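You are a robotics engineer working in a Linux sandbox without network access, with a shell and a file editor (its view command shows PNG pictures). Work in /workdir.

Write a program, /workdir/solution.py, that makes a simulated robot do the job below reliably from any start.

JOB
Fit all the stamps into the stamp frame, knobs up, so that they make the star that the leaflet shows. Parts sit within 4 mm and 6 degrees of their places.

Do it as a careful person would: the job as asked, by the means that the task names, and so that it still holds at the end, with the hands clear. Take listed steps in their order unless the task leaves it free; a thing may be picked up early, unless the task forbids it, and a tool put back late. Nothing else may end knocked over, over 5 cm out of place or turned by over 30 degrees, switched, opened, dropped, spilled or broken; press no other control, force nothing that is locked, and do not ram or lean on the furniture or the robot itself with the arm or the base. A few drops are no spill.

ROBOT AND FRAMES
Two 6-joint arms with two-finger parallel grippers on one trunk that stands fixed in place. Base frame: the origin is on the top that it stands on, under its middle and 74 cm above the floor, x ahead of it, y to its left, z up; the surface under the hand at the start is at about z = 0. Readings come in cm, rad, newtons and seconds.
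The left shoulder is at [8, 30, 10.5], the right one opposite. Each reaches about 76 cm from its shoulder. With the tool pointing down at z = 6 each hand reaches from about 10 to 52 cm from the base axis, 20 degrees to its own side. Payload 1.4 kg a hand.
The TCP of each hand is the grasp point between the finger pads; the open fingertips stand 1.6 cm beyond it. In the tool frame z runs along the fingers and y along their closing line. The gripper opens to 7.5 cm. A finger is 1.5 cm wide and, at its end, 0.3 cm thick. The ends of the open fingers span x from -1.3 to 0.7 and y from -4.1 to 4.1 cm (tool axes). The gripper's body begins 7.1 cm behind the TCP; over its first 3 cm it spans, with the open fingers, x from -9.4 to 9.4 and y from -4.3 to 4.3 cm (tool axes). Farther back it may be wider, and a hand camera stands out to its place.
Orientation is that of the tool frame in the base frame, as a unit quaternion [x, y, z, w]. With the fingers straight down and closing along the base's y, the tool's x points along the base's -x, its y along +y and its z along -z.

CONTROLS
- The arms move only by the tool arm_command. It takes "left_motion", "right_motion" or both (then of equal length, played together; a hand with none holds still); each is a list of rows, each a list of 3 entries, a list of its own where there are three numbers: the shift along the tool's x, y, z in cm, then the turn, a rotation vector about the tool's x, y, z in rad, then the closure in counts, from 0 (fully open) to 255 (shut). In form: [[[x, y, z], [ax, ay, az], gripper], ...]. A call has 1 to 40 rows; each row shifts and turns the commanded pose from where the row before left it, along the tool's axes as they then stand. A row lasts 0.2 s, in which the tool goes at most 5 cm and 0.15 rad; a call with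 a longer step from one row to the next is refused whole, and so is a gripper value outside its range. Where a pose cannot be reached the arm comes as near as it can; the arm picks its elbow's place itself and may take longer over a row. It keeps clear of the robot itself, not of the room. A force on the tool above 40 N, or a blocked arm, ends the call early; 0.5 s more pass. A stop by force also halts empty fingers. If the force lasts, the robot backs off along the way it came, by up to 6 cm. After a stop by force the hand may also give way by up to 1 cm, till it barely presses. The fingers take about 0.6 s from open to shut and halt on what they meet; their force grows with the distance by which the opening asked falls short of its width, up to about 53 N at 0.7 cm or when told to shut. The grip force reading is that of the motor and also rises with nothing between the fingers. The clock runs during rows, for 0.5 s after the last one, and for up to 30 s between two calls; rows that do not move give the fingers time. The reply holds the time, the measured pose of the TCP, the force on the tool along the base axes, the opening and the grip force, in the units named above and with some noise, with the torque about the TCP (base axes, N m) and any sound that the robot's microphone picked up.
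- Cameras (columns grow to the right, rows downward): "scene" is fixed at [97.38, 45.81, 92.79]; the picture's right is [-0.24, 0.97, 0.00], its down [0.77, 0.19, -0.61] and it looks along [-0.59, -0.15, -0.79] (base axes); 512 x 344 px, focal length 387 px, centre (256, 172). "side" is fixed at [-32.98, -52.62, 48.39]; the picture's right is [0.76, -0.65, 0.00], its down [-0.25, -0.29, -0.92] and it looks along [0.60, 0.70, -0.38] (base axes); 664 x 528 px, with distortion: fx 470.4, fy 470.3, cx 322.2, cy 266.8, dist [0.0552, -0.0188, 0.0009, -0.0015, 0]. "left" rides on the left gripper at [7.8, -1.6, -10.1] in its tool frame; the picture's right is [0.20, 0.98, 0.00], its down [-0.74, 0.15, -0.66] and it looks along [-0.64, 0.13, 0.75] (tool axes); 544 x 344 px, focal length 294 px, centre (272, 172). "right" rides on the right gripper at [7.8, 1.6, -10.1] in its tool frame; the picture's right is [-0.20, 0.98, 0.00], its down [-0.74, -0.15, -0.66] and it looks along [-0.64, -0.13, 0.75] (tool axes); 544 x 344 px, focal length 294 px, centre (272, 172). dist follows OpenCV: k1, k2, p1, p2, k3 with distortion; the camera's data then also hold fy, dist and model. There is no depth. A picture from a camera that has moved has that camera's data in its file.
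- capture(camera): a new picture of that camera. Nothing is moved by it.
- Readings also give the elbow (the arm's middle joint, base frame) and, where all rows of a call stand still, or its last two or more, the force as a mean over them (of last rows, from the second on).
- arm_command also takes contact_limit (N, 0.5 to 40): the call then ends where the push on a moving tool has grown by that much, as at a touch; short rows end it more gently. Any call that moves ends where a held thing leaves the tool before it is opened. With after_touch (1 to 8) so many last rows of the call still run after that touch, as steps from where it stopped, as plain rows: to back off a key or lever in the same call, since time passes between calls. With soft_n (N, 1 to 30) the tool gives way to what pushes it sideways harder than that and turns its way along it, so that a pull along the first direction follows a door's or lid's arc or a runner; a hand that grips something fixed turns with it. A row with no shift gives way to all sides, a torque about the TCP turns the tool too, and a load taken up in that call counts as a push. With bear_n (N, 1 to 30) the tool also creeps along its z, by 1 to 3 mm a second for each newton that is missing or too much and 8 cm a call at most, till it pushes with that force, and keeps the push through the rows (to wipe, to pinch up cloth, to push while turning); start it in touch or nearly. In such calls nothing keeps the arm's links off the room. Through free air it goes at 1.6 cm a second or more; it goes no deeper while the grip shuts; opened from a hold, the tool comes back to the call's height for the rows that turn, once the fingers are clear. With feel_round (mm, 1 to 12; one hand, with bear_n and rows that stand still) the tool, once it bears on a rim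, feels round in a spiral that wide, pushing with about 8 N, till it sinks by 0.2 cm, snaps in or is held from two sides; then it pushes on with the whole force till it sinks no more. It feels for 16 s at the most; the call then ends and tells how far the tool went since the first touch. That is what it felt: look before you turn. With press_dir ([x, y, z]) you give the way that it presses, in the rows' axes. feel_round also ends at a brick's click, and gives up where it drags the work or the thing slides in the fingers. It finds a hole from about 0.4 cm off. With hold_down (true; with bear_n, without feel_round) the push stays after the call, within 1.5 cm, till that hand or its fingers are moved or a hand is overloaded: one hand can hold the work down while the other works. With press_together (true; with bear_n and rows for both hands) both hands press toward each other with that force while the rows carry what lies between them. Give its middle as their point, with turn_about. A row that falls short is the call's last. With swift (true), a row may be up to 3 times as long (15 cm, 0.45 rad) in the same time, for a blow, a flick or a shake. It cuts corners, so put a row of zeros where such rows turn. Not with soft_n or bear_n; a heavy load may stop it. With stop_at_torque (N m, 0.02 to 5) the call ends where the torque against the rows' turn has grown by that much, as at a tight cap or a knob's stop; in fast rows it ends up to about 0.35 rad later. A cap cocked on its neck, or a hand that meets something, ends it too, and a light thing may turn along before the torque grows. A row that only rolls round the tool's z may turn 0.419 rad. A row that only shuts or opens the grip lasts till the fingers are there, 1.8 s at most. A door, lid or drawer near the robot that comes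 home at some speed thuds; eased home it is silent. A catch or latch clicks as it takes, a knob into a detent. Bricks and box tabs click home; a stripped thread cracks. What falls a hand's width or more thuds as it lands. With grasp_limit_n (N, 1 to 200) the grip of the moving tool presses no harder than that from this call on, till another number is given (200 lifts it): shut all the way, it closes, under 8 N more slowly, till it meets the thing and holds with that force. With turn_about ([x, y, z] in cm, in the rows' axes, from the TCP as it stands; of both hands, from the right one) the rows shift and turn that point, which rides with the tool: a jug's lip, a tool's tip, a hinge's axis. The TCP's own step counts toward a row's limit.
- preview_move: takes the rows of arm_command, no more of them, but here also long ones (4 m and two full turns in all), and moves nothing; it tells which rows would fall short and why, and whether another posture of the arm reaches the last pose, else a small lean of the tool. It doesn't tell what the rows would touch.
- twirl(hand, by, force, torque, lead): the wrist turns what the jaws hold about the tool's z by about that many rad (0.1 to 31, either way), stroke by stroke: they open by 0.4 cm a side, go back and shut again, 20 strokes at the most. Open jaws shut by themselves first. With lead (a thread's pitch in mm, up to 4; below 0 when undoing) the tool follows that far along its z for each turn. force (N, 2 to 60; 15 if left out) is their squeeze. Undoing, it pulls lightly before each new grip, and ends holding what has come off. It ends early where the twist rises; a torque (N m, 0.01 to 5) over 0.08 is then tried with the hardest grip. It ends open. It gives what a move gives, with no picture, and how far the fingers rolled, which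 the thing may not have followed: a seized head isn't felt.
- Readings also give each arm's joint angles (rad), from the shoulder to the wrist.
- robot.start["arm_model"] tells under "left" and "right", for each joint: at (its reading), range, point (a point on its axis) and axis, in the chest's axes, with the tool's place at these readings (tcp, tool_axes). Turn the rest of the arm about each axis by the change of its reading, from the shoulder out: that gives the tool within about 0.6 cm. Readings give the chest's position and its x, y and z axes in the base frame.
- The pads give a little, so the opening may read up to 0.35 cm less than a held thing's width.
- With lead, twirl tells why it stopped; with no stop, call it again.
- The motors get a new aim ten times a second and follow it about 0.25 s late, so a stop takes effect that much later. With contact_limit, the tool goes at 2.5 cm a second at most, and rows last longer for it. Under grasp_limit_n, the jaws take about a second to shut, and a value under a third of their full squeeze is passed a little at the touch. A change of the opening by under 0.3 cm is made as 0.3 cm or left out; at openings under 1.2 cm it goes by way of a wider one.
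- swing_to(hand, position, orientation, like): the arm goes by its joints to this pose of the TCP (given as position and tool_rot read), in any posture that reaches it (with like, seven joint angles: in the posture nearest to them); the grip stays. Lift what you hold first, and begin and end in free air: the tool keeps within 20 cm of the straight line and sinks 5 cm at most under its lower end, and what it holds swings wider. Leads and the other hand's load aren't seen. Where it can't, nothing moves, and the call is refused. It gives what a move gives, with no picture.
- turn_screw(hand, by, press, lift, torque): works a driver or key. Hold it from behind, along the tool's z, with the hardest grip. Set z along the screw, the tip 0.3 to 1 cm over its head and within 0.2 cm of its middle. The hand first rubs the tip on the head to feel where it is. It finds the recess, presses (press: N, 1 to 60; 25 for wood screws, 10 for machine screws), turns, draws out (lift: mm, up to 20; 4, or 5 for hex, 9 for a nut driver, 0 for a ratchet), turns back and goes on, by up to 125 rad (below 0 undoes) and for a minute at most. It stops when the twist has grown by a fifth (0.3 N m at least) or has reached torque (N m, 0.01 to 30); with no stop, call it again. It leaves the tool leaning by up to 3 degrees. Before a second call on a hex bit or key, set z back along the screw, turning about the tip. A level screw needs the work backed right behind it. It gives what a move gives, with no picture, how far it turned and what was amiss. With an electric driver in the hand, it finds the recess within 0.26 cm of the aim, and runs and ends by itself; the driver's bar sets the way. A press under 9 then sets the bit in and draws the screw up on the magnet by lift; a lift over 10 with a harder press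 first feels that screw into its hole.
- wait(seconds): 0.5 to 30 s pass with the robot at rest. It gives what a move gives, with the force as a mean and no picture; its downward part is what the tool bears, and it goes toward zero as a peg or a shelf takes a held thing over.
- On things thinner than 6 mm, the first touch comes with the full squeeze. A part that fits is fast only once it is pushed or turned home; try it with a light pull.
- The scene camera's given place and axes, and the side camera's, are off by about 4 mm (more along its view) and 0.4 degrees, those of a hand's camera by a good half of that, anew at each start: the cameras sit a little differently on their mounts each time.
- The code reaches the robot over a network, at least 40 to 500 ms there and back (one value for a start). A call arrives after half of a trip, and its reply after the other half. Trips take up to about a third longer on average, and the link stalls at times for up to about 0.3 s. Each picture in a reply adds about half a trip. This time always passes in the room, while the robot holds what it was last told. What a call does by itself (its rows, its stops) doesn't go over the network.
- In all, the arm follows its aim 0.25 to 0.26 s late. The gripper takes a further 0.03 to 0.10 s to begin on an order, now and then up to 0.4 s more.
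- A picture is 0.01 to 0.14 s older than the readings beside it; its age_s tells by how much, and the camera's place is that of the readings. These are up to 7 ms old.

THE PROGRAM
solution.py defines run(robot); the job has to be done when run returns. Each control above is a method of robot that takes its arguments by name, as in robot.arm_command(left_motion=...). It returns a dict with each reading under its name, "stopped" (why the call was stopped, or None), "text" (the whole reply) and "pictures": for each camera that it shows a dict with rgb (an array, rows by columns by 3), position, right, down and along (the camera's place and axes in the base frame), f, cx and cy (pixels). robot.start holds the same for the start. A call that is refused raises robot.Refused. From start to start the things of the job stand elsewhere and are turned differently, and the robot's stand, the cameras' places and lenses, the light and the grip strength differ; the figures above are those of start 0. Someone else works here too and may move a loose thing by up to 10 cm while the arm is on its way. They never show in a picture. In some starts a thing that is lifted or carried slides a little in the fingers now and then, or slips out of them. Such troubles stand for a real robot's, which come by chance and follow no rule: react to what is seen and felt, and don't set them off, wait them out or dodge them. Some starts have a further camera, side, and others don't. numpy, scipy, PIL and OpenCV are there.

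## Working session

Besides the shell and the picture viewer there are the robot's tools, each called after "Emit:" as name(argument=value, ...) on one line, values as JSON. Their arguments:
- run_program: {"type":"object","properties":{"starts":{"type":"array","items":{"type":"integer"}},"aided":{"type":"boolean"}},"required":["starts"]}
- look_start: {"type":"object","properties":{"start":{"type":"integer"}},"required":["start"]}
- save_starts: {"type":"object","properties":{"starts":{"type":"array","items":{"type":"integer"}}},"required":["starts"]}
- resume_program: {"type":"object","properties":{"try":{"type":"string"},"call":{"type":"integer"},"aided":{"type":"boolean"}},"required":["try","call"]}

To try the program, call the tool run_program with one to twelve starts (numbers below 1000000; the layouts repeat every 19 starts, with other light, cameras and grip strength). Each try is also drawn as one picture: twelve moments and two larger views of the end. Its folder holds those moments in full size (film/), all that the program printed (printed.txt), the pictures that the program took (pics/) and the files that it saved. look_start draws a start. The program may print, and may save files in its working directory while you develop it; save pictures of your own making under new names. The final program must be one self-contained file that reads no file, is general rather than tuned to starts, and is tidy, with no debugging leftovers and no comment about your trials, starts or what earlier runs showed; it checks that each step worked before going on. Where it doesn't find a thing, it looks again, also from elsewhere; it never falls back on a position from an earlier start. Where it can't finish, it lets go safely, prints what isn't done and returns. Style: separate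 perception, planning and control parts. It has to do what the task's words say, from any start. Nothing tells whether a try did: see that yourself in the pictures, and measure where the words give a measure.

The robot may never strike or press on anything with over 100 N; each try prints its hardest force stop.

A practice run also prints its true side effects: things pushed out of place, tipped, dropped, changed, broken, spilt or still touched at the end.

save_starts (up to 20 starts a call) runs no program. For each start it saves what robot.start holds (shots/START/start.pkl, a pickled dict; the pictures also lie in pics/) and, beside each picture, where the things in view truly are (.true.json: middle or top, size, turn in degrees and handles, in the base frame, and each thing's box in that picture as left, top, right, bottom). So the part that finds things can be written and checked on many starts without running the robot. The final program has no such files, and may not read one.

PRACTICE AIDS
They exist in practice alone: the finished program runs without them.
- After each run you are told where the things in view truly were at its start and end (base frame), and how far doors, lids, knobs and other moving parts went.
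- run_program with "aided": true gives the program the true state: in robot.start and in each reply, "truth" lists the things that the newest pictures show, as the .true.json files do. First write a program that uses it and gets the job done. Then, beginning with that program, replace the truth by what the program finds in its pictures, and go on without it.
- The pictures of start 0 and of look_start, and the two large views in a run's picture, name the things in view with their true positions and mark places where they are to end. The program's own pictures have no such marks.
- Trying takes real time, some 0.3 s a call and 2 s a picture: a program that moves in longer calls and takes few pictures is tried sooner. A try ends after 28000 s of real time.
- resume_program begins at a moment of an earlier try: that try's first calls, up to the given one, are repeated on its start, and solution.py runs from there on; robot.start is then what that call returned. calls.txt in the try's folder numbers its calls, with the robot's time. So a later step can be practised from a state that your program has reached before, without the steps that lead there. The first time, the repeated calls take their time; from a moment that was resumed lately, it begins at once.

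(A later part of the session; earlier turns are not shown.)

```bash
cd /workdir && cat src/f_paths.py src/g_moves.py
```

```text
# ======================================================================================
# Planning: free paths
# ======================================================================================

TRAVEL_HEIGHT = 11.2              # of the TCP: a held stamp passes over all knobs
LOW_MARGIN, TALL_MARGIN = 0.35, 1.5
JOINT_MARGIN, LEAST_BEND = 0.04, 0.15
STANCE_SCALE = np.array([35, 1, 1, 12, 20, 20])      # cm of hand travel for each unit of a stance
RAILING = box((71, 90), (-200, 200), (-10, 60))
WORKPLACE = 57.0                  # it reaches so far to either side of the leaflet's middle
# What stands on the next workplace to the right, with y counted from the leaflet's middle.
NEIGHBOURS = np.array([box((18, 42), (-200, -59), (0, 12)), box((24, 35), (-200, -62), (0, 22)),
                       box((50, 75), (-200, -56), (0, 27))])


def hand_balls(arm, opening):
    """Balls (x, y, z, radius) in the tool frame that cover the hand and its camera."""
    balls = list(itertools.product((-7.5, -4.4, -1.2), (-3.3, 0, 3.3), [-9.0], [2.0]))
    balls += [(WRIST[0, 0], 0, -12.5, 3.4), (*arm.mount[:3, 3], 1.9)]
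    balls += [(*arm.mount[:3, 3] * [share, share, 1.15], 1.5) for share in (0.35, 0.7)]
    for z in (1.1, 0.3, -0.6, -1.6, -2.8, -4.2, -5.8):
        back, front, thickness = (np.interp(-z, -FINGER[:, 0], size) for size in FINGER.T[1:])
        radius = max(0.45, 0.6 * thickness)
        balls += [(x, sign * (opening + thickness) / 2, z, radius)
                  for x in np.linspace(back + radius, front - radius, 3) for sign in (1, -1)]
    return np.array(balls)


def stance_of(arm, tool):
    """The wrist's azimuth and radius, the TCP's height, and the tool's roll, pitch and lean."""
    wrist = apply(tool, WRIST)[0] - arm.base
    azimuth = np.arctan2(wrist[1], wrist[0])
    turns = Rotation.from_matrix(about(Z, -azimuth) @ tool[:3, :3] @ DOWN).as_euler("ZYX")
    return np.r_[azimuth, norm(wrist[:2]), tool[2, 3], turns]


def tool_at(arm, stance):
    azimuth, radius, height, roll, pitch, lean = np.moveaxis(stance, -1, 0)
    rotation = about(Z, azimuth + roll) @ about(Y, pitch) @ about(X, lean) @ DOWN
    position = arm.base + stack(radius * np.cos(azimuth), radius * np.sin(azimuth), 0)
    position = position - rotation @ WRIST[0]
    position[..., 2] = height
    return pose(position, rotation)


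def detours(start, goal, count=120):
    """Lists of stances from start to goal: the direct one, then ever longer ones with two corners."""
    random = np.random.default_rng(0)
    shares = np.sort(random.choice([0, 0.5, 1], (count, 2, 3)), 1)[..., [0, 1, 1, 2, 2, 2]]
    corners = start + shares * (goal - start)
    corners[..., 0] += random.choice([0, 0, 0, -0.4, 0.4], (count, 1))
    corners[..., 1] = np.minimum(corners[..., 1], random.uniform(15, 50, (count, 1)))
    ways = [np.array([start, *pair, goal]) for pair in corners]
    return [[start, goal]] + sorted(ways, key=lambda way: norm(np.diff(way, axis=0) * STANCE_SCALE).sum())


def raised(tool, height):
    """The tool lifted by a height: straight up, or backing off as well if it lies very flat."""
    backing = np.maximum(0, norm(tool[..., :2, 2]) - 0.6)[..., None] * tool[..., :3, 2] * [1, 1, 0]
    return pose(np.asarray(height)[..., None] * (Z - 1.6 * backing)) @ tool


def hovering(tool):
    return raised(tool, np.maximum(0, TRAVEL_HEIGHT - tool[..., 2, 3]))


def viewing(tool, farther=0.0):
    """A hovering pose, more upright and drawn back, that shows the spot where the tool would be."""
    out = tool[:3, 2] * [1, 1, 0]
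    if out @ tool[:3, 0] > 0:
        return hovering(tool)
    upright = about(unit(np.cross(Z, out)), 0.4 * np.arcsin(min(1, norm(out))))
    position = tool[:3, 3] - 15 * out + farther * unit(tool[:3, 0] * [1, 1, 0])
    return pose(np.r_[position[:2], TRAVEL_HEIGHT], upright @ tool[:3, :3])


def straight(start, goal, count=8):
    return start @ from_twist(np.linspace(0, 1, count)[:, None] * to_twist(inverse(start) @ goal))


def joint_room(arm, q):
    """How far the joints are from their limits and the elbow from being stretched."""
    room = np.minimum(q - arm.limits[0], arm.limits[1] - q).min(-1)
    return np.minimum(room, q[..., 2] - ELBOW_BEND - LEAST_BEND)


class Space:
    """What one arm has to keep clear of."""

    def __init__(self, world, arm, opening, others, ignoring=()):
        self.arm, self.hand = arm, hand_balls(arm, opening)
        self.low = [body for body in (world.frame, *world.stamps)
                    if body and not body.missed and body.parent is not arm and body not in ignoring]
        self.load = np.vstack([np.zeros((0, 3))] + [apply(stamp.pose, stamp.shape.edges[::4, 0])
                                                    for stamp in world.stamps if stamp.parent is arm])
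        if world.leaflet:
            middle = world.leaflet.placed()[1, 3]
            leaflet = world.leaflet.solids()
        else:
            middle = 34.0
            leaflet = np.vstack([move_solids(pose([48, y, 0]), LEAFLET.solids) for y in (-40, 0, 40)])
        self.own_base = prism(circle(4.2) + arm.base[:2], 0, 14)[None]
        fixtures = [solid for solid in world.fixtures if distance_to(solid[None], arm.base + Z) > 0]
        self.tall = np.vstack([leaflet, move_solids(pose(middle * Y), NEIGHBOURS), [RAILING],
                               fixtures, *others])

    def clearance(self, tools):
        """For each pose of the tool, the room left beyond the margins; negative if there is none."""
        q = self.arm.readings_for(tools)
        _, points, axes = self.arm.links(q)
        hand, radii = apply(tools, self.hand[:, :3]), self.hand[:, 3]
        links = np.linspace(points[:, 1:4], points[:, 2:5], 5, axis=1).reshape(len(q), -1, 3)
        motor = points[:, 4:5] + 7 * axes[:, 4:5]
        tall = np.hstack([distance_to(self.tall, hand) - radii,
                          distance_to(self.tall, apply(tools, self.load)),
                          distance_to(self.tall, links) - 4.2, distance_to(self.tall, motor) - 3.4])
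        upper_arm = np.linspace(points[:, 1], points[:, 2], 7, axis=1)
        own = np.minimum(distance_to(self.own_base, hand),
                         norm(hand[:, :, None] - upper_arm[:, None]).min(-1) - 4.2)
        gaps = np.minimum(hand[..., 2], own - 0.6)
        for body in self.low:
            near = norm(hand - body.placed()[:3, 3]) < body.shape.radius + 7
            if near.any():
                gaps[near] = np.minimum(gaps[near], distance_to(body.solids(), hand[near]))
        return np.minimum.reduce([tall.min(1) - TALL_MARGIN, (gaps - radii).min(1) - LOW_MARGIN,
                                  50 * (joint_room(self.arm, q) - JOINT_MARGIN)])

    def lets_down(self, tool, spare=0.0):
        """Whether the tool can come down from travel height to this pose."""
        return self.clearance(straight(hovering(tool), tool, 6)).min() > spare

    def route(self, goal):
        """Legs of poses from where the tool is to a goal at travel height; None if there is none.

        A hand that begins too close to something may leave, if it gets no closer on the way."""
        start = hovering(self.arm.placed())
        for stances in detours(stance_of(self.arm, start), stance_of(self.arm, goal)):
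            legs = [tool_at(self.arm, np.linspace(a, b, 2 + int(norm((b - a) * STANCE_SCALE) / 1.5)))
                    for a, b in zip(stances, stances[1:])]
            room = self.clearance(np.concatenate([start[None], *legs]))
            free = np.maximum.accumulate(room > 0)
            if free[-1] and room[free].min() > 0 and room.min() > min(room[0], 0) - 0.3:
                return [straight(self.arm.placed(), start), *legs]
        return None


def parking_poses(world, arm):
    """Poses, best first, in which an arm is folded up out of the other's way."""
    outward = np.sign(arm.base[1])
    stances = [(outward * np.radians(azimuth), 18, 12.5, 0, -0.1, 0) for azimuth in (65, 40, 15, -10, -35)]
    tools = tool_at(arm, np.array(stances))
    return tools[Space(world, arm, 0, []).clearance(tools) > 0]


# ======================================================================================
# Planning: where to look
# ======================================================================================

class Search:
    """Chooses views that show most of the table that hasn't been searched yet."""
    RINGS = (18, 13, 0.0), (28, 14, 0.05), (37, 15, 0.1), (42, 14, 0.35)     # radius, height, tilt

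    def __init__(self, world):
        self.world, self.random = world, np.random.default_rng(world.pictures)
        self.spots = stack(np.arange(2, 70, 3.5)[:, None], np.arange(-90, 91, 3.5), 1.5).reshape(-1, 3)
        self.unseen = np.ones(len(self.spots))

    def shown(self, camera, solids):
        """Which spots a hand's camera at this pose shows well, past the fingers and these solids."""
        x, y, z = apply(inverse(camera), self.spots).T
        shown = (z > 5) & (np.abs(x) < 0.8 * z) & (np.abs(y) < 0.48 * z) & (norm(stack(x, y, z)) < 42)
        shown &= (np.abs(x) > 0.3 * z) | (y < 0.02 * z)
        shown[shown] = in_sight(camera[:3, 3], self.spots[shown], solids)
        return shown

    def screens(self, arm):
        world = self.world
        return np.vstack([world.fixtures, *([world.leaflet.solids()] if world.leaflet else []),
                          *(other.solids() for other in world.arms.values() if other is not arm)])

    def note(self, arm):
        self.unseen[self.shown(arm.camera.placed(), self.screens(arm))] *= 0.2

    def hopes(self):
        hopes = np.ones(len(self.spots))
        if self.world.leaflet:
            hopes *= np.abs(self.spots[:, 1] - self.world.leaflet.placed()[1, 3]) < WORKPLACE
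        for point, spread in self.world.doubts():
            hopes += 1500 / spread ** 2 * np.exp(-(norm(self.spots - point) / spread) ** 2 / 2)
        return hopes * self.unseen

    def views(self, active):
        """Arms and poses of their tools, the most rewarding first."""
        hopes, views = self.hopes(), []
        for arm in self.world.arms.values():
            stances = np.array([(azimuth, radius, height, 0, -tilt, 0) for radius, height, tilt in self.RINGS
                                for azimuth in np.arange(-1.6, 1.7, 0.2)])
            stances[:, [0, 1, 3]] += self.random.uniform(-1, 1, (len(stances), 3)) * [0.1, 2, 0.4]
            effort = 5 + 8 * (arm is not active) + norm(
                (stances - stance_of(arm, arm.placed())) * [3, 0.08, 0, 1.5, 1.5, 0])
            tools, screens = tool_at(arm, stances), self.screens(arm)
            views += [(hopes[self.shown(tool @ arm.mount, screens)].sum() / cost, arm, tool)
                      for tool, cost in zip(tools, effort)]
        return [view[1:] for view in sorted(views, key=lambda view: -view[0])]


# ======================================================================================
# Planning: which stamp goes where, and in which grip
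# ======================================================================================

PICK_OPENING, RELEASE_OPENING = 3.5, 2.6
PINCH_HEIGHT = 3.05               # where on the knob the pads take hold
SEATED_SHIFT, SEATED_TURN, SEATED_SLOPE = 0.33, np.radians(4.5), np.radians(3)
ENTRY_ROOM, LEAST_ROOM = 0.35, 0.1
PLACING_TILTS = np.radians([21, 36])      # the steepest grips for the frame: preferred, at need


@dataclass(eq=False)
class Move:
    """One stamp's way, to a place in the frame or to a free spot on the table."""
    arm: ArmModel
    stamp: Body
    grip: np.ndarray              # the tool's pose in the stamp's frame
    place: Place = None
    turn: np.ndarray = None       # which of its like-looking turns the stamp gets at the place
    spot: np.ndarray = None
    cost: float = 0.0


def plate_corners(shape, placed):
    return apply(placed, at_height(shape.outline, 0))


def misfit(shape, placed, wanted):
    """How far, seen from above, the plate's corners are from where they are wanted, at most."""
    return norm((plate_corners(shape, placed) - plate_corners(shape, wanted))[..., :2]).max(-1)


def polygon_gap(a, b):
    """The gap between convex polygons (..., n, 2), negative where they overlap."""
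    def beyond(a, b):
        normals = unit((np.roll(a, -1, -2) - a)[..., ::-1] * [1, -1])
        heights = ((b[..., None, :, :] - a[..., None, :]) * normals[..., None, :]).sum(-1)
        return heights.min(-1).max(-1)

    return np.maximum(beyond(a, b), beyond(b, a))


def roomiest(place, neighbours, wanted):
    """The pose in the frame near a place's target that has up to so much room, and its room."""
    shape, best = STAMPS[place.colour], place.target
    steps = np.linspace(-1, 1, 17)
    grid = stack(steps[:, None, None], steps[:, None], 0.03 * steps[::4]).reshape(-1, 3)
    for scale in (1, 0.15):
        poses = best @ level_pose(*(scale * grid).T)
        corners = plate_corners(shape, poses)[..., :2]
        room = FRAME_INNER / 2 - np.abs(corners).max((1, 2))
        for other in neighbours:
            if norm(other.pose[:2, 3] - best[:2, 3]) < other.shape.radius + shape.radius + 1:
                room = np.minimum(room, polygon_gap(corners, plate_corners(other.shape, other.pose)[:, :2]))
        k = np.argmax(np.minimum(room, wanted) - 0.1 * misfit(shape, poses, place.target))
        best = poses[k]
    return best, room[k]


def knob_grips(arm):
    """Poses of the tool in a stamp's frame that pinch its knob, and what each one's tilt costs."""
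    heading, tilt = (grid.ravel() for grid in np.meshgrid(
        np.radians(np.arange(0, 360, 7.5)), np.radians([-20, -10, 0, 10, 20, 28, 35, 42, 48, 52, 55])))
    pinch = stack(-0.15, 0, 0.5 + 0.45 * np.sin(tilt))
    grips = tool_pose(PINCH_HEIGHT * Z, heading, tilt) @ pose(-pinch) @ inverse(arm.fingers.pose)
    return grips, 6 * (tilt - 0.1) ** 2


def strain(arm, tools):
    """How awkward it is for the arm to come down to each pose; infinite if it can't."""
    q = arm.readings_for(np.stack([tools, hovering(tools)]))
    room = joint_room(arm, q).min(0) - JOINT_MARGIN - 0.03
    cost = 0.04 / (np.maximum(room, 0) + 0.03) + 0.15 * q[0, ..., 5] ** 2 + (q[0, ..., 4] - QUARTER) ** 2
    return np.where(room > 0, cost, np.inf)


def cheapest_first(costs, most):
    order = np.argsort(costs, axis=None)[:most]
    return [np.unravel_index(k, costs.shape) for k in order if np.isfinite(costs.flat[k])]


class Planner:
    """Chooses the next move from what the world shows."""

    def __init__(self, world):
        self.world = world
        self.layouts = {way: star_places(way) for way in (True, False)}
        self.failures = collections.Counter()     # by stamp
        self.shunned = []                         # stamps and grips that didn't work

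    @property
    def places(self):
        return self.layouts[bool(self.world.red_on_right >= 0)]

    def in_frame(self):
        return [stamp for stamp in self.world.stamps
                if stamp.parent is self.world.frame and not stamp.missed]

    def seated(self):
        """The stamps that lie flat in their places, by place."""
        seats = {}
        for stamp, place in itertools.product(self.in_frame(), self.places):
            if stamp.shape.name == place.colour:
                offset = inverse(place.nominal) @ stamp.pose
                turn = np.angle(np.exp(1j * stamp.shape.turns * yaw_of(offset))) / stamp.shape.turns
                if norm(offset[:3, 3]) < SEATED_SHIFT and abs(turn) < SEATED_TURN \
                        and slope_of(offset) < SEATED_SLOPE:
                    seats[place] = stamp
        return seats

    def open_places(self):
        """The empty places of the leaflet's first unfinished step."""
        seats = self.seated()
        empty = [place for place in self.places if place not in seats]
        return [place for place in empty if place.colour == empty[0].colour]

    def space(self, arm, opening, ignoring=()):
        """The space of an arm once the other is parked."""
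        others = []
        for other in self.world.arms.values():
            if other is not arm:
                tools = parking_poses(self.world, other)
                others.append(other.solids(other.readings_for(tools[0]) if len(tools) else None))
        return Space(self.world, arm, opening, others, ignoring)

    def entry(self, place, stamp, wanted=ENTRY_ROOM):
        return roomiest(place, [other for other in self.in_frame() if other is not stamp], wanted)

    def grips(self, arm, stamp, placed):
        """The grips in which the arm could have the stamp, and their costs."""
        if stamp.parent is arm and placed is None:
            return inverse(stamp.pose)[None], np.zeros(1)
        grips, costs = knob_grips(arm)
        for failed in self.shunned:
            if failed.stamp is stamp and failed.arm is arm:
                costs = costs + 2 * np.exp(-norm(to_twist(inverse(failed.grip) @ grips)[:, 3:]) / 0.3)
        return grips, costs + strain(arm, (stamp.placed() if placed is None else placed) @ grips)

    def arms_for(self, stamp):
        return [stamp.parent] if isinstance(stamp.parent, ArmModel) else list(self.world.arms.values())

    def to_frame(self, stamp, places, tilt, spot=None):
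        """The best move that takes a stamp straight to one of the places, from a spot if given."""
        moves, held = [], spot is None and isinstance(stamp.parent, ArmModel)
        source = stamp.placed() if spot is None else spot
        ends = list(itertools.product(places, stamp.shape.like_turns))
        goals = np.array([self.world.frame.placed() @ place.target @ turn for place, turn in ends])
        for arm in self.arms_for(stamp) if held else self.world.arms.values():
            grips, costs = self.grips(arm, stamp, spot)
            usable = np.isfinite(costs) & (grips[:, 2, 2] < -np.cos(tilt + 0.15 * held))
            if not usable.any():
                continue
            grips = grips[usable]
            costs = costs[usable] + strain(arm, goals[:, None] @ grips)
            picking = self.space(arm, PICK_OPENING, [stamp])
            placing = self.space(arm, RELEASE_OPENING, [stamp])
            for end, k in cheapest_first(costs, 150):
                if (held or picking.lets_down(source @ grips[k], 0.1)) \
                        and placing.lets_down(goals[end] @ grips[k], -0.2 if held else 0.1):
                    moves.append(Move(arm, stamp, grips[k], *ends[end], cost=costs[end, k]))
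                    break
        return min(moves, key=lambda move: move.cost, default=None)

    def best_grip(self, arm, stamp, ignoring=()):
        grips, costs = self.grips(arm, stamp, None)
        space = self.space(arm, PICK_OPENING, [stamp, *ignoring])
        for k in cheapest_first(costs, 300):
            if stamp.parent is arm or space.lets_down(stamp.placed() @ grips[k]):
                return Move(arm, stamp, grips[k], cost=costs[k])
        return None

    def free_spots(self, stamp):
        """Spots on the table with room for the stamp, and how unhandy each is for the frame's arm."""
        world = self.world
        spots = stack(np.arange(12, 50, 2.0)[:, None],
                      world.leaflet.placed()[1, 3] + np.arange(-42, 43, 2.0), 0).reshape(-1, 3)
        solids = [body.solids() for body in world.things() if body is not stamp and not body.missed]
        room = distance_to(np.vstack([world.fixtures, *solids]), spots + Z) - stamp.shape.radius
        reach = {arm: norm(spots - arm.base) for arm in world.arms.values()}
        free = (room > 1.2) & (np.min(list(reach.values()), 0) > 13 + stamp.shape.radius)
        if stamp.parent is None:
            free &= norm(spots - stamp.pose[:3, 3]) > 8
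        placer = min(reach, key=lambda arm: norm(world.frame.placed()[:3, 3] - arm.base))
        costs = ((reach[placer] - 30) / 12) ** 2 + 1.5 / np.clip(room, 1, 4)
        return spots[free], (costs + norm(spots - stamp.placed()[:3, 3]) / 60)[free]

    def to_table(self, stamp, places=(), tilt=None):
        """The best move to a free spot; given places, to one from which the stamp gets there."""
        moves = [move for arm in self.arms_for(stamp) if (move := self.best_grip(arm, stamp))]
        spots, unhandy = self.free_spots(stamp)
        goals = pose(spots[:, None], about(Z, np.radians(np.arange(0, 360, 20))))
        for move in sorted(moves, key=lambda move: move.cost):
            costs = unhandy[:, None] + strain(move.arm, goals @ move.grip)
            space, trials = self.space(move.arm, PICK_OPENING, [stamp]), 0
            for k in cheapest_first(costs, 400):
                if trials < 25 and space.lets_down(goals[k] @ move.grip, 0.1):
                    trials += 1
                    if not places or self.to_frame(stamp, places, tilt, goals[k]):
                        move.spot, move.cost = goals[k], move.cost + costs[k]
                        return move
        return None

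    def deliver(self, stamps, places):
        """The best move that brings one of the stamps to one of the places, or nearer to it."""
        stamps = sorted(stamps, key=lambda stamp: self.failures[stamp])
        for tilt in PLACING_TILTS:
            moves = [move for stamp in stamps if (move := self.to_frame(stamp, places, tilt))]
            if moves:
                return min(moves, key=lambda move: move.cost + 3 * self.failures[move.stamp])
            for stamp in stamps:
                if move := self.to_table(stamp, places, tilt):
                    return move
        return None

    def make_way(self, stamps):
        """A move that takes away a loose stamp which is in the way of picking one of these."""
        loose = [stamp for stamp in self.world.stamps if stamp.parent is None]
        for stamp, arm in itertools.product(stamps, self.world.arms.values()):
            if wish := self.best_grip(arm, stamp, loose):
                for other in loose:
                    alone = self.space(arm, PICK_OPENING, [s for s in loose if s is not other] + [stamp])
                    if other is not stamp and not alone.lets_down(stamp.placed() @ wish.grip) \
                            and (move := self.to_table(other)):
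                        return move
        return None

    def crowding(self, places):
        """A seated stamp that has to be set better before these places have room, with its place."""
        for place in places:
            if self.entry(place, None)[1] < LEAST_ROOM:
                offsets = {seat: min(misfit(stamp.shape, stamp.pose, seat.target @ turn)
                                     for turn in stamp.shape.like_turns) - 0.05 * self.failures[stamp]
                           for seat, stamp in self.seated().items()
                           if self.entry(place, stamp)[1] > self.entry(place, None)[1] + 0.005}
                if offsets and max(offsets.values()) > 0.06:
                    return max(offsets, key=offsets.get)
        return None

    def next_move(self):
        """The next move of an empty hand; None if there is none to be made."""
        places, seats = self.open_places(), self.seated()
        strays = [stamp for stamp in self.in_frame() if stamp not in seats.values()]
        if strays:
            stray = max(strays, key=lambda stamp: stamp.pose[2, 3])
            return self.move_for(stray)
        if seat := self.crowding(places):
            self.failures[seats[seat]] += 1
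            if move := self.to_frame(seats[seat], [seat], PLACING_TILTS[-1]):
                return move
        stamps = [stamp for stamp in self.world.stamps if stamp.parent is None and not stamp.missed
                  and stamp.shape.name == places[0].colour]
        return self.deliver(stamps, places) or self.make_way(stamps)

    def move_for(self, stamp):
        """Where a held or stray stamp goes: toward its place if its step has come, else aside."""
        places = [place for place in self.open_places() if place.colour == stamp.shape.name]
        return (places and self.deliver([stamp], places)) or self.to_table(stamp)
```

```bash
cd /workdir && cat src/h_control.py src/z_dev.py; cat ov.py p2.py logs.py viz.py common.py
```

```text
# ======================================================================================
# Control: driving the arms
# ======================================================================================

FRICTION = np.array([5, 13, 10.5, 7.5, 7.5, 6]) / 1000      # how far each joint trails its command
BRISK, GENTLE, ROW_TURN, MOST_ROWS = 4.0, 1.5, 0.135, 40    # cm and rad a row, rows a call
EMPTY_GRIP = 0.7                  # narrower than this, the fingers hold no knob


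class Setback(Exception):
    """A step did not work, and the job has to be planned anew from where it stands."""


class Driver:
    """Sends the arms along paths, and keeps the world in step with the readings and pictures."""

    def __init__(self, robot, world):
        self.robot, self.world = robot, world
        self.told = {arm: arm.joints for arm in world.arms.values()}
        self.closure = dict.fromkeys(self.told, 0)
        self.parked = set()

    def look(self, arm):
        return self.world.observe(arm, self.robot.capture(camera=arm.side)["pictures"][arm.side])

    def send(self, arm, twists):
        rows = [[twist[:3].tolist(), twist[3:].tolist(), self.closure[arm]] for twist in twists]
        reply = self.robot.arm_command(**{arm.side + "_motion": rows})
        for each in self.told:
            each.opening = reply[each.side + "_grip_width"]
            each.moved_to(read_pose(reply, each.side))
        if reply["stopped"] or "out of reach" in reply["text"] or "would meet" in reply["text"]:
            self.told[arm] = arm.joints
            raise Setback(reply["stopped"] or "the arm fell short")
        if self.world.held_by(arm) and arm.opening < EMPTY_GRIP:
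            raise Setback("the stamp has slipped out")

    def set_opening(self, arm, opening):
        """Sets the opening that the fingers take from the next row on."""
        self.closure[arm] = round(255 * (1 - opening / FULL_OPENING))

    def grip(self, arm, opening):
        self.set_opening(arm, opening)
        self.send(arm, np.zeros((2, 6)))

    def follow(self, arm, legs, pace=1.0):
        """Runs along legs of true poses, each joint's command leading by that joint's friction."""
        stops = [arm.joints]
        for leg in legs:
            q = np.vstack([stops[-1], arm.readings_for(leg[1:])])
            tools = chain(arm.base, q)[0]
            twists = to_twist(inverse(tools[:-1]) @ tools[1:])
            step = pace * np.where(leg[1:, 2, 3] < TRAVEL_HEIGHT - 2.5, GENTLE, BRISK)
            rows = np.r_[0, np.maximum(norm(twists[:, :3]) / step, norm(twists[:, 3:]) / ROW_TURN).cumsum()]
            if rows[-1] > 0.02 or leg is legs[-1]:
                shares = np.linspace(0, rows[-1], 2 + int(rows[-1]))[1:]
                stops += list(stack(*(np.interp(shares, rows, joint) for joint in q.T)))
            if rows[-1] > 2:
                stops.append(stops[-1])
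        change = np.diff(stops, axis=0) / FRICTION
        commands = stops[1:] + FRICTION * change / (np.abs(change) + 0.12)
        self.parked.discard(arm)
        self.play(arm, commands)
        self.told[arm] = self.told[arm] + 0.3 * np.clip(arm.joints - stops[-1], -FRICTION, FRICTION)

    def play(self, arm, commands):
        """Sends joint commands as rows; a step that is too long for one row is split."""
        joints = [self.told[arm]]
        for command in commands:
            twist = to_twist(inverse(chain(arm.base, joints[-1])[0]) @ chain(arm.base, command)[0])
            parts = 1 + int(max(norm(twist[:3]) / 4.7, norm(twist[3:]) / 0.145))
            joints += list(np.linspace(joints[-1], command, parts + 1)[1:])
        tools = chain(arm.base, np.array(joints))[0]
        twists = to_twist(inverse(tools[:-1]) @ tools[1:])
        for first in range(0, len(twists), MOST_ROWS):
            self.told[arm] = joints[min(first + MOST_ROWS, len(twists))]
            self.send(arm, twists[first:first + MOST_ROWS])

    def shift(self, arm, tool, pace=1.0):
        self.follow(arm, [straight(arm.placed(), tool)], pace)

    def come_down(self, arm, tool):
        """Goes from a viewing pose to above the tool's pose, and down to it."""
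        self.follow(arm, [straight(arm.placed(), hovering(tool)), straight(hovering(tool), tool)])

    def space(self, arm):
        others = [other.solids() for other in self.told if other is not arm]
        return Space(self.world, arm, max(arm.opening, PICK_OPENING), others)

    def travel(self, arm, goal):
        """Goes to a goal at travel height; False, and nothing moves, if no way there is free."""
        space = self.space(arm)
        legs = space.clearance(goal[None])[0] > 0 and space.route(goal)
        if legs:
            self.follow(arm, legs)
        return bool(legs)

    def park(self, arm):
        if arm not in self.parked:
            self.set_opening(arm, 0)
            if any(self.travel(arm, tool) for tool in parking_poses(self.world, arm)):
                self.parked.add(arm)

    def clear_for(self, arm):
        for other in self.told:
            if other is not arm:
                self.park(other)


# ======================================================================================
# Control: the job
# ======================================================================================

MOST_STEPS, MOST_SETBACKS, MOST_VIEWS = 110, 40, 45
NEAR_KNOB = 3.2                   # the height over the grip from which the last look is taken
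OVER_PLATES, INSIDE, TOUCHING = PLATE + 0.35, 0.45, 0.12     # heights of a stamp over the floor


class Job:
    def __init__(self, robot):
        self.world = World(robot.start)
        self.planner, self.driver = Planner(self.world), Driver(robot, self.world)
        self.active = self.world.arms["left"]
        for arm in self.world.arms.values():
            self.world.observe(arm, robot.start["pictures"][arm.side])

    def use(self, arm):
        self.active = arm
        self.driver.clear_for(arm)

    def search(self, views):
        """Looks over the table from ever new places until nothing is lacking."""
        search = Search(self.world)
        for _ in range(views):
            if not self.world.lacking():
                return
            for arm, tool in search.views(self.active):
                if self.planner.space(arm, 0).clearance(tool[None])[0] > 0:
                    self.use(arm)
                    self.driver.set_opening(arm, 0)
                    if self.driver.travel(arm, tool):
                        self.driver.look(arm)
                        search.note(arm)
                        break

    def go_to_view(self, arm, tool):
        """Travels to where the camera shows the spot at which the tool is to work."""
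        views = [viewing(tool, farther) for farther in (0, 3, 6)] + [hovering(tool)]
        if not any(self.driver.travel(arm, view) for view in views):
            raise Setback("no way is free")

    def see(self, arm, *bodies):
        """Takes a picture in which these bodies have to show, from a little aside at need."""
        for aside in (0, 1, -2):
            if aside:
                self.driver.shift(arm, pose(0.4 * Z) @ arm.placed() @ level_pose(0, 0, 0.03 * aside))
            fits = self.driver.look(arm).fits
            unseen = [body for body in bodies if not any(body in (b, b.parent) for b in fits)]
            if not unseen:
                return
            if any(body.missed for body in unseen):
                break
        raise Setback(f"the {unseen[0].shape.name} one isn't where it was expected")

    def pick(self, move):
        arm, stamp, driver = move.arm, move.stamp, self.driver

        def aim(since, allowed):
            tool = stamp.placed() @ move.grip
            if stamp.missed or misfit(stamp.shape, stamp.placed(), since) > allowed \
                    or not self.planner.space(arm, PICK_OPENING, [stamp]).lets_down(tool, -0.3):
                raise Setback("the stamp lies differently than planned")
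            return tool

        self.use(arm)
        driver.set_opening(arm, PICK_OPENING)
        self.go_to_view(arm, stamp.placed() @ move.grip)
        before = stamp.placed()
        self.see(arm, stamp)
        driver.come_down(arm, raised(aim(before, 2.5), NEAR_KNOB))
        before = stamp.placed()
        driver.look(arm)
        tool = aim(before, 1.0)
        for _ in range(3):
            driver.shift(arm, tool)
            if norm(arm.placed()[:3, 3] - tool[:3, 3]) < 0.2:
                break
        if norm(arm.placed()[:3, 3] - tool[:3, 3]) > 0.45:
            raise Setback("the fingers did not get to the knob")
        driver.grip(arm, 0)
        if not EMPTY_GRIP < arm.opening < 2 * KNOB_RADIUS + 0.4:
            raise Setback("the fingers did not close on the knob")
        self.world.take_up(stamp, arm)
        driver.shift(arm, hovering(arm.placed()))
        self.see(arm, stamp)

    def steer(self, move, goal, tolerance, looks=3):
        """Brings the held stamp to goal() by readings and pictures; returns what it is off by."""
        arm, stamp = move.arm, move.stamp

        def error():
            corners = plate_corners(stamp.shape, stamp.placed()) - plate_corners(stamp.shape, wanted)
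            return max(norm(corners[:, :2]).max(), np.abs(corners[:, 2]).max() / 3)

        wanted = goal()
        for _ in range(looks):
            for _ in range(4):
                self.driver.shift(arm, wanted @ inverse(stamp.pose))
                if error() < 0.8 * tolerance:
                    break
            self.see(arm, stamp, *[self.world.frame] * bool(move.place))
            wanted = goal()
            if error() < tolerance:
                break
        return error()

    def put_in_frame(self, move):
        arm, stamp, frame, planner = move.arm, move.stamp, self.world.frame, self.planner

        def goal(height, room):
            return lambda: (frame.placed() @ pose(height * Z) @ planner.entry(move.place, stamp, room)[0]
                            @ move.turn)

        expected = goal(0, ENTRY_ROOM)()
        self.go_to_view(arm, expected @ inverse(stamp.pose))
        self.see(arm, stamp, frame)
        if misfit(stamp.shape, goal(0, ENTRY_ROOM)(), expected) > 1.5:
            raise Setback("the frame has moved")
        room = planner.entry(move.place, stamp)[1]
        if room < 0:
            raise Setback("the place has no room")
        self.driver.come_down(arm, goal(OVER_PLATES + 0.5, ENTRY_ROOM)() @ inverse(stamp.pose))
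        tolerance = np.clip(0.5 * room, 0.06, 0.2)
        if self.steer(move, goal(OVER_PLATES, ENTRY_ROOM), tolerance, 4) > max(room, 0.15):
            raise Setback("the stamp could not be lined up")
        self.driver.shift(arm, goal(INSIDE, ENTRY_ROOM)() @ inverse(stamp.pose), 0.4)
        self.see(arm, stamp)
        if plate_corners(stamp.shape, inverse(frame.placed()) @ stamp.placed())[:, 2].max() \
                > FRAME_FLOOR + INSIDE + 0.4:
            raise Setback("the stamp has caught on an edge")
        if self.steer(move, goal(TOUCHING, 0.03), 0.07, 2) > 0.3:
            raise Setback("the stamp did not get to its place")
        self.let_go(arm)
        if planner.seated().get(move.place) is not stamp:
            raise Setback("the stamp does not sit in its place")

    def put_on_table(self, move):
        arm, stamp = move.arm, move.stamp
        self.go_to_view(arm, move.spot @ inverse(stamp.pose))
        self.see(arm, stamp)
        if not (norm(self.planner.free_spots(stamp)[0] - move.spot[:3, 3]) < 2.5).any():
            raise Setback("the spot is not free")
        self.driver.come_down(arm, raised(move.spot @ inverse(stamp.pose), 1.0))
        self.steer(move, lambda: move.spot, 0.15, 2)
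        self.let_go(arm)

    def let_go(self, arm):
        stamp = self.world.held_by(arm)
        self.world.put_down(stamp)
        self.driver.grip(arm, RELEASE_OPENING)
        self.go_to_view(arm, arm.placed())
        self.see(arm, stamp)

    def recover(self):
        """Gets the active hand back up after a setback, and notes a stamp that it has lost."""
        arm = self.active
        stamp = self.world.held_by(arm)
        if stamp and arm.opening < EMPTY_GRIP:
            self.world.lose(stamp)
        if not self.world.held_by(arm) and arm.placed()[2, 3] < TRAVEL_HEIGHT - 2:
            self.driver.grip(arm, max(RELEASE_OPENING, arm.opening + 0.4 * (arm.opening < PICK_OPENING - 0.5)))
        self.driver.shift(arm, hovering(arm.placed()))
        self.driver.look(arm)

    def inspect(self):
        """Looks at the whole frame once more; True if every stamp still sits in its place."""
        since = self.world.pictures
        arm, middle = self.active, self.world.frame.placed()[:3, 3]
        self.driver.set_opening(arm, 0)
        ahead = np.arctan2(*(middle - arm.base)[1::-1])
        for heading in ahead + np.array([0.7, -0.7, 0, 1.3, -1.3]):
            back = about(Z, heading) @ (-2 * X)
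            if self.driver.travel(arm, tool_pose(middle + back + 14 * Z, heading, 0.15)):
                self.driver.look(arm)
            if all(stamp.last_seen > since for stamp in self.planner.in_frame()):
                break
        return not self.planner.open_places()

    def step(self):
        """Does the next thing that the job needs; True once it is done."""
        world, planner = self.world, self.planner
        move = None
        if not world.held_by(self.active):
            if world.frame and not planner.open_places() and self.inspect():
                return True
            self.search(MOST_VIEWS)
            move = world.frame and world.leaflet and planner.open_places() and planner.next_move()
            if not move:
                raise Setback("no stamp can be fetched")
            try:
                self.pick(move)
            except Setback:
                planner.failures[move.stamp] += 1
                planner.shunned.append(move)
                raise
        stamp = world.held_by(self.active)
        move = (move and move.place and planner.to_frame(stamp, [move.place], PLACING_TILTS[-1])) \
            or planner.move_for(stamp)
        if not move:
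            raise Setback("the stamp can't be put anywhere")
        (self.put_in_frame if move.place else self.put_on_table)(move)
        return False

    def work(self):
        setbacks, recovered = 0, True
        for _ in range(MOST_STEPS):
            try:
                if not recovered:
                    self.recover()
                recovered = True
                if self.step():
                    return
            except Setback as setback:
                print("Setback:", setback)
                setbacks, recovered = setbacks + 1, False
                if setbacks > MOST_SETBACKS:
                    return

    def finish(self):
        """Lets go of what is held, takes the hands away and tells what is left undone."""
        for arm in self.world.arms.values():
            self.driver.park(arm)
        seats = self.planner.seated()
        undone = [place.colour for place in self.planner.places if place not in seats]
        print("Not in place: " + ", ".join(undone) if undone else "All stamps sit in their places.")


def run(robot):
    job = Job(robot)
    job.work()
    job.finish()
import pickle, time, os, traceback
np.set_printoptions(precision=2,suppress=True,linewidth=200)
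class Recorder:
    def __init__(self, robot):
        self._r = robot; self.start = robot.start; self.Refused = robot.Refused
        self.n = 0; self.f = open('log.pkl', 'wb'); self.t=0
        pickle.dump(('start', {}, dict(robot.start), 0, None), self.f)
    def __getattr__(self, name):
        fn = getattr(self._r, name)
        def call(**kw):
            t = time.time(); r = fn(**kw); self.n += 1; self.t=r.get('t',self.t)
            pickle.dump((name, kw, dict(r), time.time() - t, None), self.f); self.f.flush()
            return r
        return call
REC=None
def say(*a):
    with open('trace.txt','a') as f: print(f'[{REC.n} {REC.t:.0f}s {time.time()-REC.t0:.0f}]',*a,file=f)
def overlay(look,shot,sc=1.5):
    im=cv2.resize(shot['rgb'][...,::-1],None,fx=sc,fy=sc,interpolation=cv2.INTER_CUBIC); pic=look.picture
    cam=inverse(look.arm.camera.placed()); txt=[]
    for b in look.world.things():
        P=cam@b.placed(); e=facing_edges(b.shape,inverse(P)[:3,3]); pts=apply(P,e[:,0]); ok=(pts[:,2]>2)&pic.shows(pts)
        if not ok.any(): continue
        ok&=in_sight(np.zeros(3),pts,np.vstack([look.blockers(b),move_solids(P,b.shape.solids,-.09)]))
        if not ok.any(): continue
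        f=look.fits.get(b); col=(0,255,0) if f else (0,0,255) if b.missed else (0,200,255)
        uv=pic.pixels(pts[ok])
        for p in uv: cv2.circle(im,tuple(np.round(((p+.5)*sc-.5)*16).astype(int)),12,col,-1,cv2.LINE_AA,4)
        if f: txt.append((uv.mean(0)*sc,f'{b.shape.name[0]}{f.matched*100:.0f}/{f.colour*100:.0f}'))
    im=np.ascontiguousarray(im[::-1,::-1])
    for p,t in txt:
        o=(int(im.shape[1]-p[0]),int(im.shape[0]-p[1])); cv2.putText(im,t,o,0,.4,(0,0,0),3,cv2.LINE_AA); cv2.putText(im,t,o,0,.4,(255,255,255),1,cv2.LINE_AA)
    return im
def where(b):
    P=b.placed(); return f'{b.shape.name}#{b.block.start}({P[0,3]:.1f},{P[1,3]:.1f},{P[2,3]:.2f},{np.degrees(yaw_of(P)):.0f}/{np.degrees(slope_of(P)):.1f})'
def patch(cls,name,before=None,after=None):
    old=getattr(cls,name)
    def new(*a,**k):
        if before: before(*a,**k)
        r=old(*a,**k)
        if after: after(r,*a,**k)
        return r
    setattr(cls,name,new)
def seen(look,w,arm,shot):
    os.makedirs('ov',exist_ok=True); cv2.imwrite(f'ov/{REC.n:04d}.jpg',overlay(look,shot))
    h=w.held_by(arm)
    say('  look',arm.side[0],arm.placed()[:3,3],' '.join(f'{k.shape.name[:2]}{"*" if k.sightings==1 else ""}{"H" if k is h else ""}{f.matched*100:.0f}' for k,f in look.fits.items()),'|',' '.join('MISSED '+where(k) for k in w.things() if k.missed),where(h) if h else '',np.round(to_twist(h.pose@about_)[:3],2) if h else '')
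about_=pose(PINCH_HEIGHT*Z)
def tell(tag):
    def f(job,m): say(tag,m.arm.side,where(m.stamp),'tilt',round(np.degrees(np.arccos(-m.grip[2,2]))),'cost',round(m.cost,2),'->',m.place.nominal[:2,3] if m.place else m.spot[:2,3])
    return f
def placed_(r,job,m):
    o=inverse(m.place.target@m.turn)@m.stamp.pose; say('PLACED',m.place.colour,'off',m.stamp.pose[:2,3]-m.place.target[:2,3],round(np.degrees(yaw_of(o)),1),'of',len(job.planner.seated()))
def run(robot):
    global REC
    REC=robot=Recorder(robot); REC.t0=time.time()
    patch(World,'observe',after=seen); patch(Job,'pick',tell('PICK')); patch(Job,'put_in_frame',tell('PUT'),placed_); patch(Job,'put_on_table',tell('RELAY'))
    patch(Job,'steer',after=lambda r,j,m,g,t,*a: say('  steer',round(r,3),'tol',round(t,3)))
    patch(Driver,'grip',after=lambda r,d,arm,o: say('  grip',o,arm.opening))
    patch(Setback,'__init__',lambda s,*a: say('SETBACK',*a))
    patch(Job,'search',after=lambda r,j,v: j.world.lacking() and say('LACKING',[s.name for s in j.world.lacking()]))
    job=Job(robot)
    try:
        job.work(); job.finish()
    except Exception:
        say(traceback.format_exc()); print(traceback.format_exc())
    for b in job.world.things(): say(where(b))
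import sys,cv2,numpy as np
run=sys.argv[1]; ims=[]
for n in sys.argv[2:]:
    im=cv2.imread(f'runs/{run}/ov/{int(n):04d}.jpg'); cv2.putText(im,n,(5,20),0,.7,(255,0,255),2); ims.append(im)
if len(ims)>4: ims=[cv2.resize(i,None,fx=.7,fy=.7,interpolation=cv2.INTER_AREA) for i in ims]
c=1 if len(ims)==1 else 2 if len(ims)<=4 else 3
while len(ims)%c: ims.append(ims[0]*0)
cv2.imwrite('v/a.png',np.vstack([np.hstack(ims[k:k+c]) for k in range(0,len(ims),c)]))
# replays a run's log through a fresh World up to the first grip; prints fits
import sys,time; from viz import *; from logs import load; from mont import montage
np.set_printoptions(precision=2,suppress=True,linewidth=200)
L=load(sys.argv[1]+'/log.pkl'); S=L[0][2]; w=World(S); end=int(sys.argv[2])
def obs(i,side,shot):
    t=time.time(); look=w.observe(w.arms[side],shot)
    f=look.fits.get(w.leaflet)
    print(i,side[0],f'{time.time()-t:.2f}s',len(w.stamps),' '.join(f'{k.shape.name[:2]}{"*" if k.sightings==1 else ""}{f.matched*100:.0f}' for k,f in look.fits.items()),'| missed',[k.shape.name for k in w.things() if k.missed],w.frame and w.frame.pose[:3,3], f and f.twist[:3])
for side in w.arms: obs(0,side,S['pictures'][side])
for i,(n,kw,r,dt,note) in enumerate(L[1:end],1):
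    if 't' in r:
        for side,arm in w.arms.items(): arm.opening=r[side+'_grip_width']; arm.moved_to(read_pose(r,side))
    if n=='capture' and kw['camera'] in w.arms: obs(i,kw['camera'],r['pictures'][kw['camera']])
for arm in w.arms.values(): print(np.degrees(arm.error[:6]),np.degrees(arm.error[12:18]),arm.error[18:21],np.degrees(arm.error[21:]),to_twist(inverse(arm.mount)@arm.camera.pose),arm.fingers.pose[:3,3])
import pickle
def load(path):
    out=[]
    with open(path,'rb') as f:
        while True:
            try: out.append(pickle.load(f))
            except EOFError: break
    return out
from sol import *
import sol
def overlay(look,shot,sc=1.5,all_=True):
    im=cv2.resize(shot['rgb'][...,::-1],None,fx=sc,fy=sc,interpolation=cv2.INTER_CUBIC); pic=look.picture
    cam=inverse(look.arm.camera.placed()); txt=[]
    for c in cv2.findContours(pic.clear,cv2.RETR_LIST,cv2.CHAIN_APPROX_SIMPLE)[0]: cv2.polylines(im,[(c*sc).astype(np.int32)],True,(255,0,255),1)
    for b in look.world.things()+[look.arm.fingers]:
        if b is look.arm.fingers and b not in look.fits: continue
        P=cam@b.placed(); e=facing_edges(b.shape,inverse(P)[:3,3]); pts=apply(P,e[:,0]); ok=pts[:,2]>2
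        if b is not look.arm.fingers: ok&=pic.shows(pts)&in_sight(np.zeros(3),pts,np.vstack([look.blockers(b),move_solids(P,b.shape.solids,-.09)]))
        if not ok.any(): continue
        f=look.fits.get(b); col=(0,255,0) if f else (0,0,255) if b.missed else (0,200,255)
        uv=pic.pixels(pts[ok])
        for p in uv: cv2.circle(im,tuple(np.round(((p+.5)*sc-.5)*16).astype(int)),12,col,-1,cv2.LINE_AA,4)
        if f: txt.append((uv.mean(0)*sc,f'{b.shape.name[0]}{f.matched*100:.0f}/{f.colour*100:.0f}'))
    im=np.ascontiguousarray(im[::-1,::-1])
    for p,t in txt:
        o=(int(im.shape[1]-p[0]),int(im.shape[0]-p[1])); cv2.putText(im,t,o,0,.4,(0,0,0),3,cv2.LINE_AA); cv2.putText(im,t,o,0,.4,(255,255,255),1,cv2.LINE_AA)
    return im
def truth_poses(things):
    out=[]
    for t in things:
        k={'stamp frame':'frame','small square stamp':'sq','large triangle stamp':'lt','small triangle stamp':'st'}.get(t['name'],'ysq' if 'square' in t['name'] else None)
        if k is None: continue
        R=about(Z,np.radians(t['yaw'])); c=np.r_[t['centre'][:2],t['centre'][2]]
        if k=='lt': c=c+R@[0,-4.96/6,0]
        if k=='st': c=c+R@[-4.91/6,-4.91/6,0]; R=R@about(Z,np.radians(135))
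        out.append((k,pose(c,R)))
    return out
KIND={'blue':'sq','white':'lt','red':'st','teal':'st','frame':'frame','yellow':'ysq'}
import pickle, json, glob, numpy as np, cv2
def start(i): return pickle.load(open(f'/workdir/shots/{i}/start.pkl','rb'))
def truth(i):
    T={}
    for f in glob.glob(f'/workdir/shots/{i}/pics/*.true.json'):
        for t in json.load(open(f))['things']:
            T[(t['name'],tuple(t['centre']))]=t
    return list(T.values())
def project(p,X):
    X=np.asarray(X,float); d=X-p['position']
    z=d@p['along']; x=d@p['right']/z; y=d@p['down']/z
    if 'dist' in p:
        k1,k2,p1,p2,k3=p['dist']; r2=x*x+y*y; s=1+k1*r2+k2*r2*r2+k3*r2**3
        x,y=x*s+2*p1*x*y+p2*(r2+2*x*x), y*s+p1*(r2+2*y*y)+2*p2*x*y
    return np.stack([p['cx']+p['f']*x,p['cy']+p.get('fy',p['f'])*y],-1)
def ortho(p,x0,x1,y0,y1,z,res):
    xs=np.arange(x1,x0,-res); ys=np.arange(y1,y0,-res)
    X,Y=np.meshgrid(xs,ys,indexing='ij')
    uv=project(p,np.stack([X,Y,X*0+z],-1)).astype(np.float32)
    return cv2.remap(p['rgb'],uv[...,0],uv[...,1],cv2.INTER_CUBIC)
```

```bash
cd /workdir && ls runs/007_start3/ov | tr '\n' ' ' | cut -c1-1500; echo; sed -n '/^\[24[0-9] /,/^\[34[0-9] /p' runs/007_start3/trace.txt | cut -c1-220 | head -70
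```

```text
0000.jpg 0002.jpg 0004.jpg 0007.jpg 0009.jpg 0011.jpg 0013.jpg 0015.jpg 0017.jpg 0019.jpg 0021.jpg 0023.jpg 0025.jpg 0027.jpg 0030.jpg 0032.jpg 0034.jpg 0036.jpg 0038.jpg 0040.jpg 0043.jpg 0045.jpg 0050.jpg 0052.jpg 0055.jpg 0057.jpg 0059.jpg 0064.jpg 0069.jpg 0072.jpg 0074.jpg 0076.jpg 0080.jpg 0082.jpg 0085.jpg 0088.jpg 0090.jpg 0093.jpg 0096.jpg 0098.jpg 0100.jpg 0105.jpg 0107.jpg 0110.jpg 0112.jpg 0117.jpg 0122.jpg 0125.jpg 0128.jpg 0130.jpg 0134.jpg 0136.jpg 0140.jpg 0143.jpg 0146.jpg 0148.jpg 0153.jpg 0155.jpg 0158.jpg 0160.jpg 0164.jpg 0169.jpg 0172.jpg 0174.jpg 0176.jpg 0181.jpg 0183.jpg 0188.jpg 0190.jpg 0195.jpg 0200.jpg 0203.jpg 0205.jpg 0207.jpg 0211.jpg 0213.jpg 0219.jpg 0221.jpg 0223.jpg 0226.jpg 0228.jpg 0231.jpg 0233.jpg 0235.jpg 0240.jpg 0242.jpg 0248.jpg 0250.jpg 0255.jpg 0260.jpg 0262.jpg 0267.jpg 0272.jpg 0275.jpg 0278.jpg 0280.jpg 0285.jpg 0287.jpg 0291.jpg 0294.jpg 0297.jpg 0299.jpg 0304.jpg 0306.jpg 0309.jpg 0312.jpg 0314.jpg 0316.jpg 0321.jpg 0323.jpg 0329.jpg 0332.jpg 0335.jpg 0337.jpg 0339.jpg 0343.jpg 0345.jpg 0349.jpg 0351.jpg 0353.jpg 0355.jpg 0358.jpg 0360.jpg 0362.jpg 0364.jpg 0367.jpg 0369.jpg 0371.jpg 0373.jpg 0376.jpg 0378.jpg 0380.jpg 0382.jpg 0384.jpg 0387.jpg 0389.jpg 0391.jpg 0393.jpg 0396.jpg 0398.jpg 0403.jpg 0408.jpg 0410.jpg 0412.jpg 0417.jpg 0419.jpg 0424.jpg 0429.jpg 0433.jpg 0435.jpg 0437.jpg 0441.jpg 0443.jpg 0445.jpg 0447.jpg 

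[240 282s 292]   look l [44.19 -0.7  11.64] whH92 te85 re73 te85 le90 |  white#120(44.3,-0.8,7.78,82/0.3) [0.13 0.03 0.82]
[240 282s 292] PUT left white#120(44.3,-0.8,7.78,82/0.3) tilt 21 cost 0.07 -> [ 8.47 -0.  ]
[242 284s 295]   look l [33.73 22.   11.28] fr100 whH98 bl72 bl77 wh91 te82 le78 |  white#120(33.4,22.2,7.44,93/8.0) [0.13 0.04 0.81]
[248 289s 300]   look l [38.29 19.95  7.45] whH91 bl63 bl74 wh96 le80 |  white#120(38.5,19.9,3.58,94/0.3) [0.13 0.03 0.83]
[250 290s 302]   look l [38.25 19.9   7.43] whH96 bl63 bl70 wh96 le81 |  white#120(38.4,19.8,3.55,93/0.2) [0.13 0.03 0.83]
[255 294s 306]   look l [38.41 19.82  7.5 ] whH96 bl61 bl71 wh96 le82 |  white#120(38.6,19.7,3.61,92/0.3) [0.13 0.03 0.84]
[260 297s 310]   look l [38.31 19.84  7.42] whH97 bl59 bl73 wh96 le83 |  white#120(38.5,19.8,3.53,92/0.3) [0.13 0.03 0.85]
[260 297s 310]   steer 0.157 tol 0.084
[262 299s 313]   look l [38.29 19.88  6.08] whH96 bl63 bl77 wh100 le85 |  white#120(38.5,19.8,2.18,93/0.1) [0.13 0.02 0.86]
[267 303s 319]   look l [38.4  19.89  5.6 ] whH85 bl59 bl80 wh96 le82 |  white#120(38.6,19.8,1.69,92/0.5) [0.11 0.02 0.88]
[272 306s 324]   look l [38.4  19.95  5.61] whH85 bl62 bl70 wh94 le85 |  white#120(38.6,19.9,1.69,92/0.2) [0.11 0.02 0.9 ]
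[272 306s 324]   steer 0.125 tol 0.07
[273 308s 326]   grip 2.6 2.55
[275 310s 328]   look l [34.3  22.58 11.24] fr94 wh74 bl80 bl75 wh93 te67 le75 |   
[275 310s 328] PLACED white off [-0.12 -0.04] -0.3 of 7
[275 310s 329] PICK right white#180(10.8,4.1,0.00,111/0.0) tilt 10 cost 2.33 -> [14.   -5.13]
[278 318s 335]   look r [10.88  3.79 10.96] fi93 wh81 fr79 bl85 wh93 bl85 |   
[280 320s 337]   look r [10.74  4.22  6.74] fi94 wh89 fr71 bl92 wh91 |   
[283 324s 340]   grip 0 1.27
[285 325s 342]   look r [10.73  4.04 10.45] whH97 bl82 wh89 |  white#180(10.8,4.0,7.00,112/0.5) [-0.19  0.03  0.37]
[285 325s 342] RELAY right white#180(10.8,4.0,7.00,112/0.5) tilt 10 cost 1.24 -> [16.    0.87]
[287 327s 345]   look r [15.68  0.98 11.21] whH97 bl81 wh76 re75 re88 wh84 |  white#180(15.8,1.0,7.79,140/1.4) [-0.18 -0.03  0.35]
[291 331s 350]   look r [15.9   0.91  3.44] whH93 bl79 wh81 re77 |  white#180(16.0,0.9,0.09,140/0.5) [-0.15 -0.02  0.28]
[291 331s 350]   steer 0.044 tol 0.15
[292 333s 351]   grip 2.6 2.55
[294 334s 353]   look r [15.89  0.81 10.89] wh79 te86 bl78 wh89 re74 re86 wh74 te88 |   
[294 334s 353] PICK left white#162(30.4,11.1,1.63,2/0.2) tilt 10 cost 1.21 -> [36.   42.87]
[297 343s 360]   look l [28.2  12.82 10.86] wh90 bl100 wh89 te87 te80 re78 te81 le77 bl70 |   
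[299 344s 362]   look l [30.52 11.23  8.06] bl66 wh86 wh89 te83 te77 re72 te91 le71 |   
[302 348s 365]   grip 0 1.27
[304 350s 368]   look l [30.34 11.38 10.66] whH98 bl83 wh80 te84 te80 re72 te89 le76 |  white#162(30.5,11.4,7.18,1/1.0) [-0.1   0.05  0.45]
[304 350s 368] RELAY left white#162(30.5,11.4,7.18,1/1.0) tilt 11 cost 1.08 -> [36.   42.87]
[306 353s 372]   look l [33.51 41.65 11.18] whH93 te82 le70 |  white#162(33.4,41.6,7.72,59/4.3) [-0.08  0.04  0.43]
[309 356s 376]   look l [35.87 42.72  3.44] whH91 te75 le80 |  white#162(36.0,42.8,0.00,60/0.4) [-0.07  0.05  0.41]
[309 356s 376]   steer 0.066 tol 0.15
[310 357s 377]   grip 2.6 2.55
[312 359s 378]   look l [33.33 41.49 11.22] wh93 re88 te80 le72 |   
[312 359s 378] PICK left white#120(38.5,19.7,1.61,92/0.1) tilt 10 cost 1.52 -> [22.   52.88]
[314 361s 381]   look l [35.8  20.38 11.23] wh84 bl90 le82 bl84 |   
[316 363s 382]   look l [38.3  19.8   8.31] wh87 bl85 bl78 le75 |   
[319 367s 385]   grip 0 1.24
[321 368s 388]   look l [38.22 19.88 10.8 ] whH89 bl92 bl91 le83 |  white#120(38.4,19.9,7.49,92/0.9) [-0.19  0.02  0.3 ]
[321 368s 388] RELAY left white#120(38.4,19.9,7.49,92/0.9) tilt 10 cost 1.4 -> [22.   52.87]
[323 372s 392]   look l [20.48 50.63 11.11] whH84 te91 wh83 re83 |  white#120(20.5,50.7,7.73,160/3.9) [-0.22  0.02  0.36]
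[329 377s 398]   look l [21.79 52.46  3.36] whH92 re72 te81 |  white#120(21.9,52.7,0.00,160/0.4) [-0.21  0.02  0.35]
[332 379s 400]   look l [21.84 52.54  3.37] whH92 re72 te80 |  white#120(22.0,52.8,0.02,160/0.3) [-0.2   0.02  0.34]
[332 379s 400]   steer 0.118 tol 0.15
[333 381s 401]   grip 2.6 2.55
[335 382s 402]   look l [20.37 50.87 11.06] wh79 re92 te87 wh74 re75 |   
[335 382s 403] PICK left blue#126(22.7,11.7,1.60,-88/0.1) tilt 10 cost 0.23 -> [-7.62 -7.62]
[337 387s 405]   look l [21.35 13.98 11.1 ] bl94 te85 bl72 wh94 bl83 re70 le75 |   
[339 388s 407]   look l [22.66 12.06  8.27] bl86 te76 bl75 wh94 le73 |   
[341 391s 409]   grip 0 1.24
```

```bash
cd /workdir && python ov.py 007_start3 275 278 280 285
```

```text
(no output)
```

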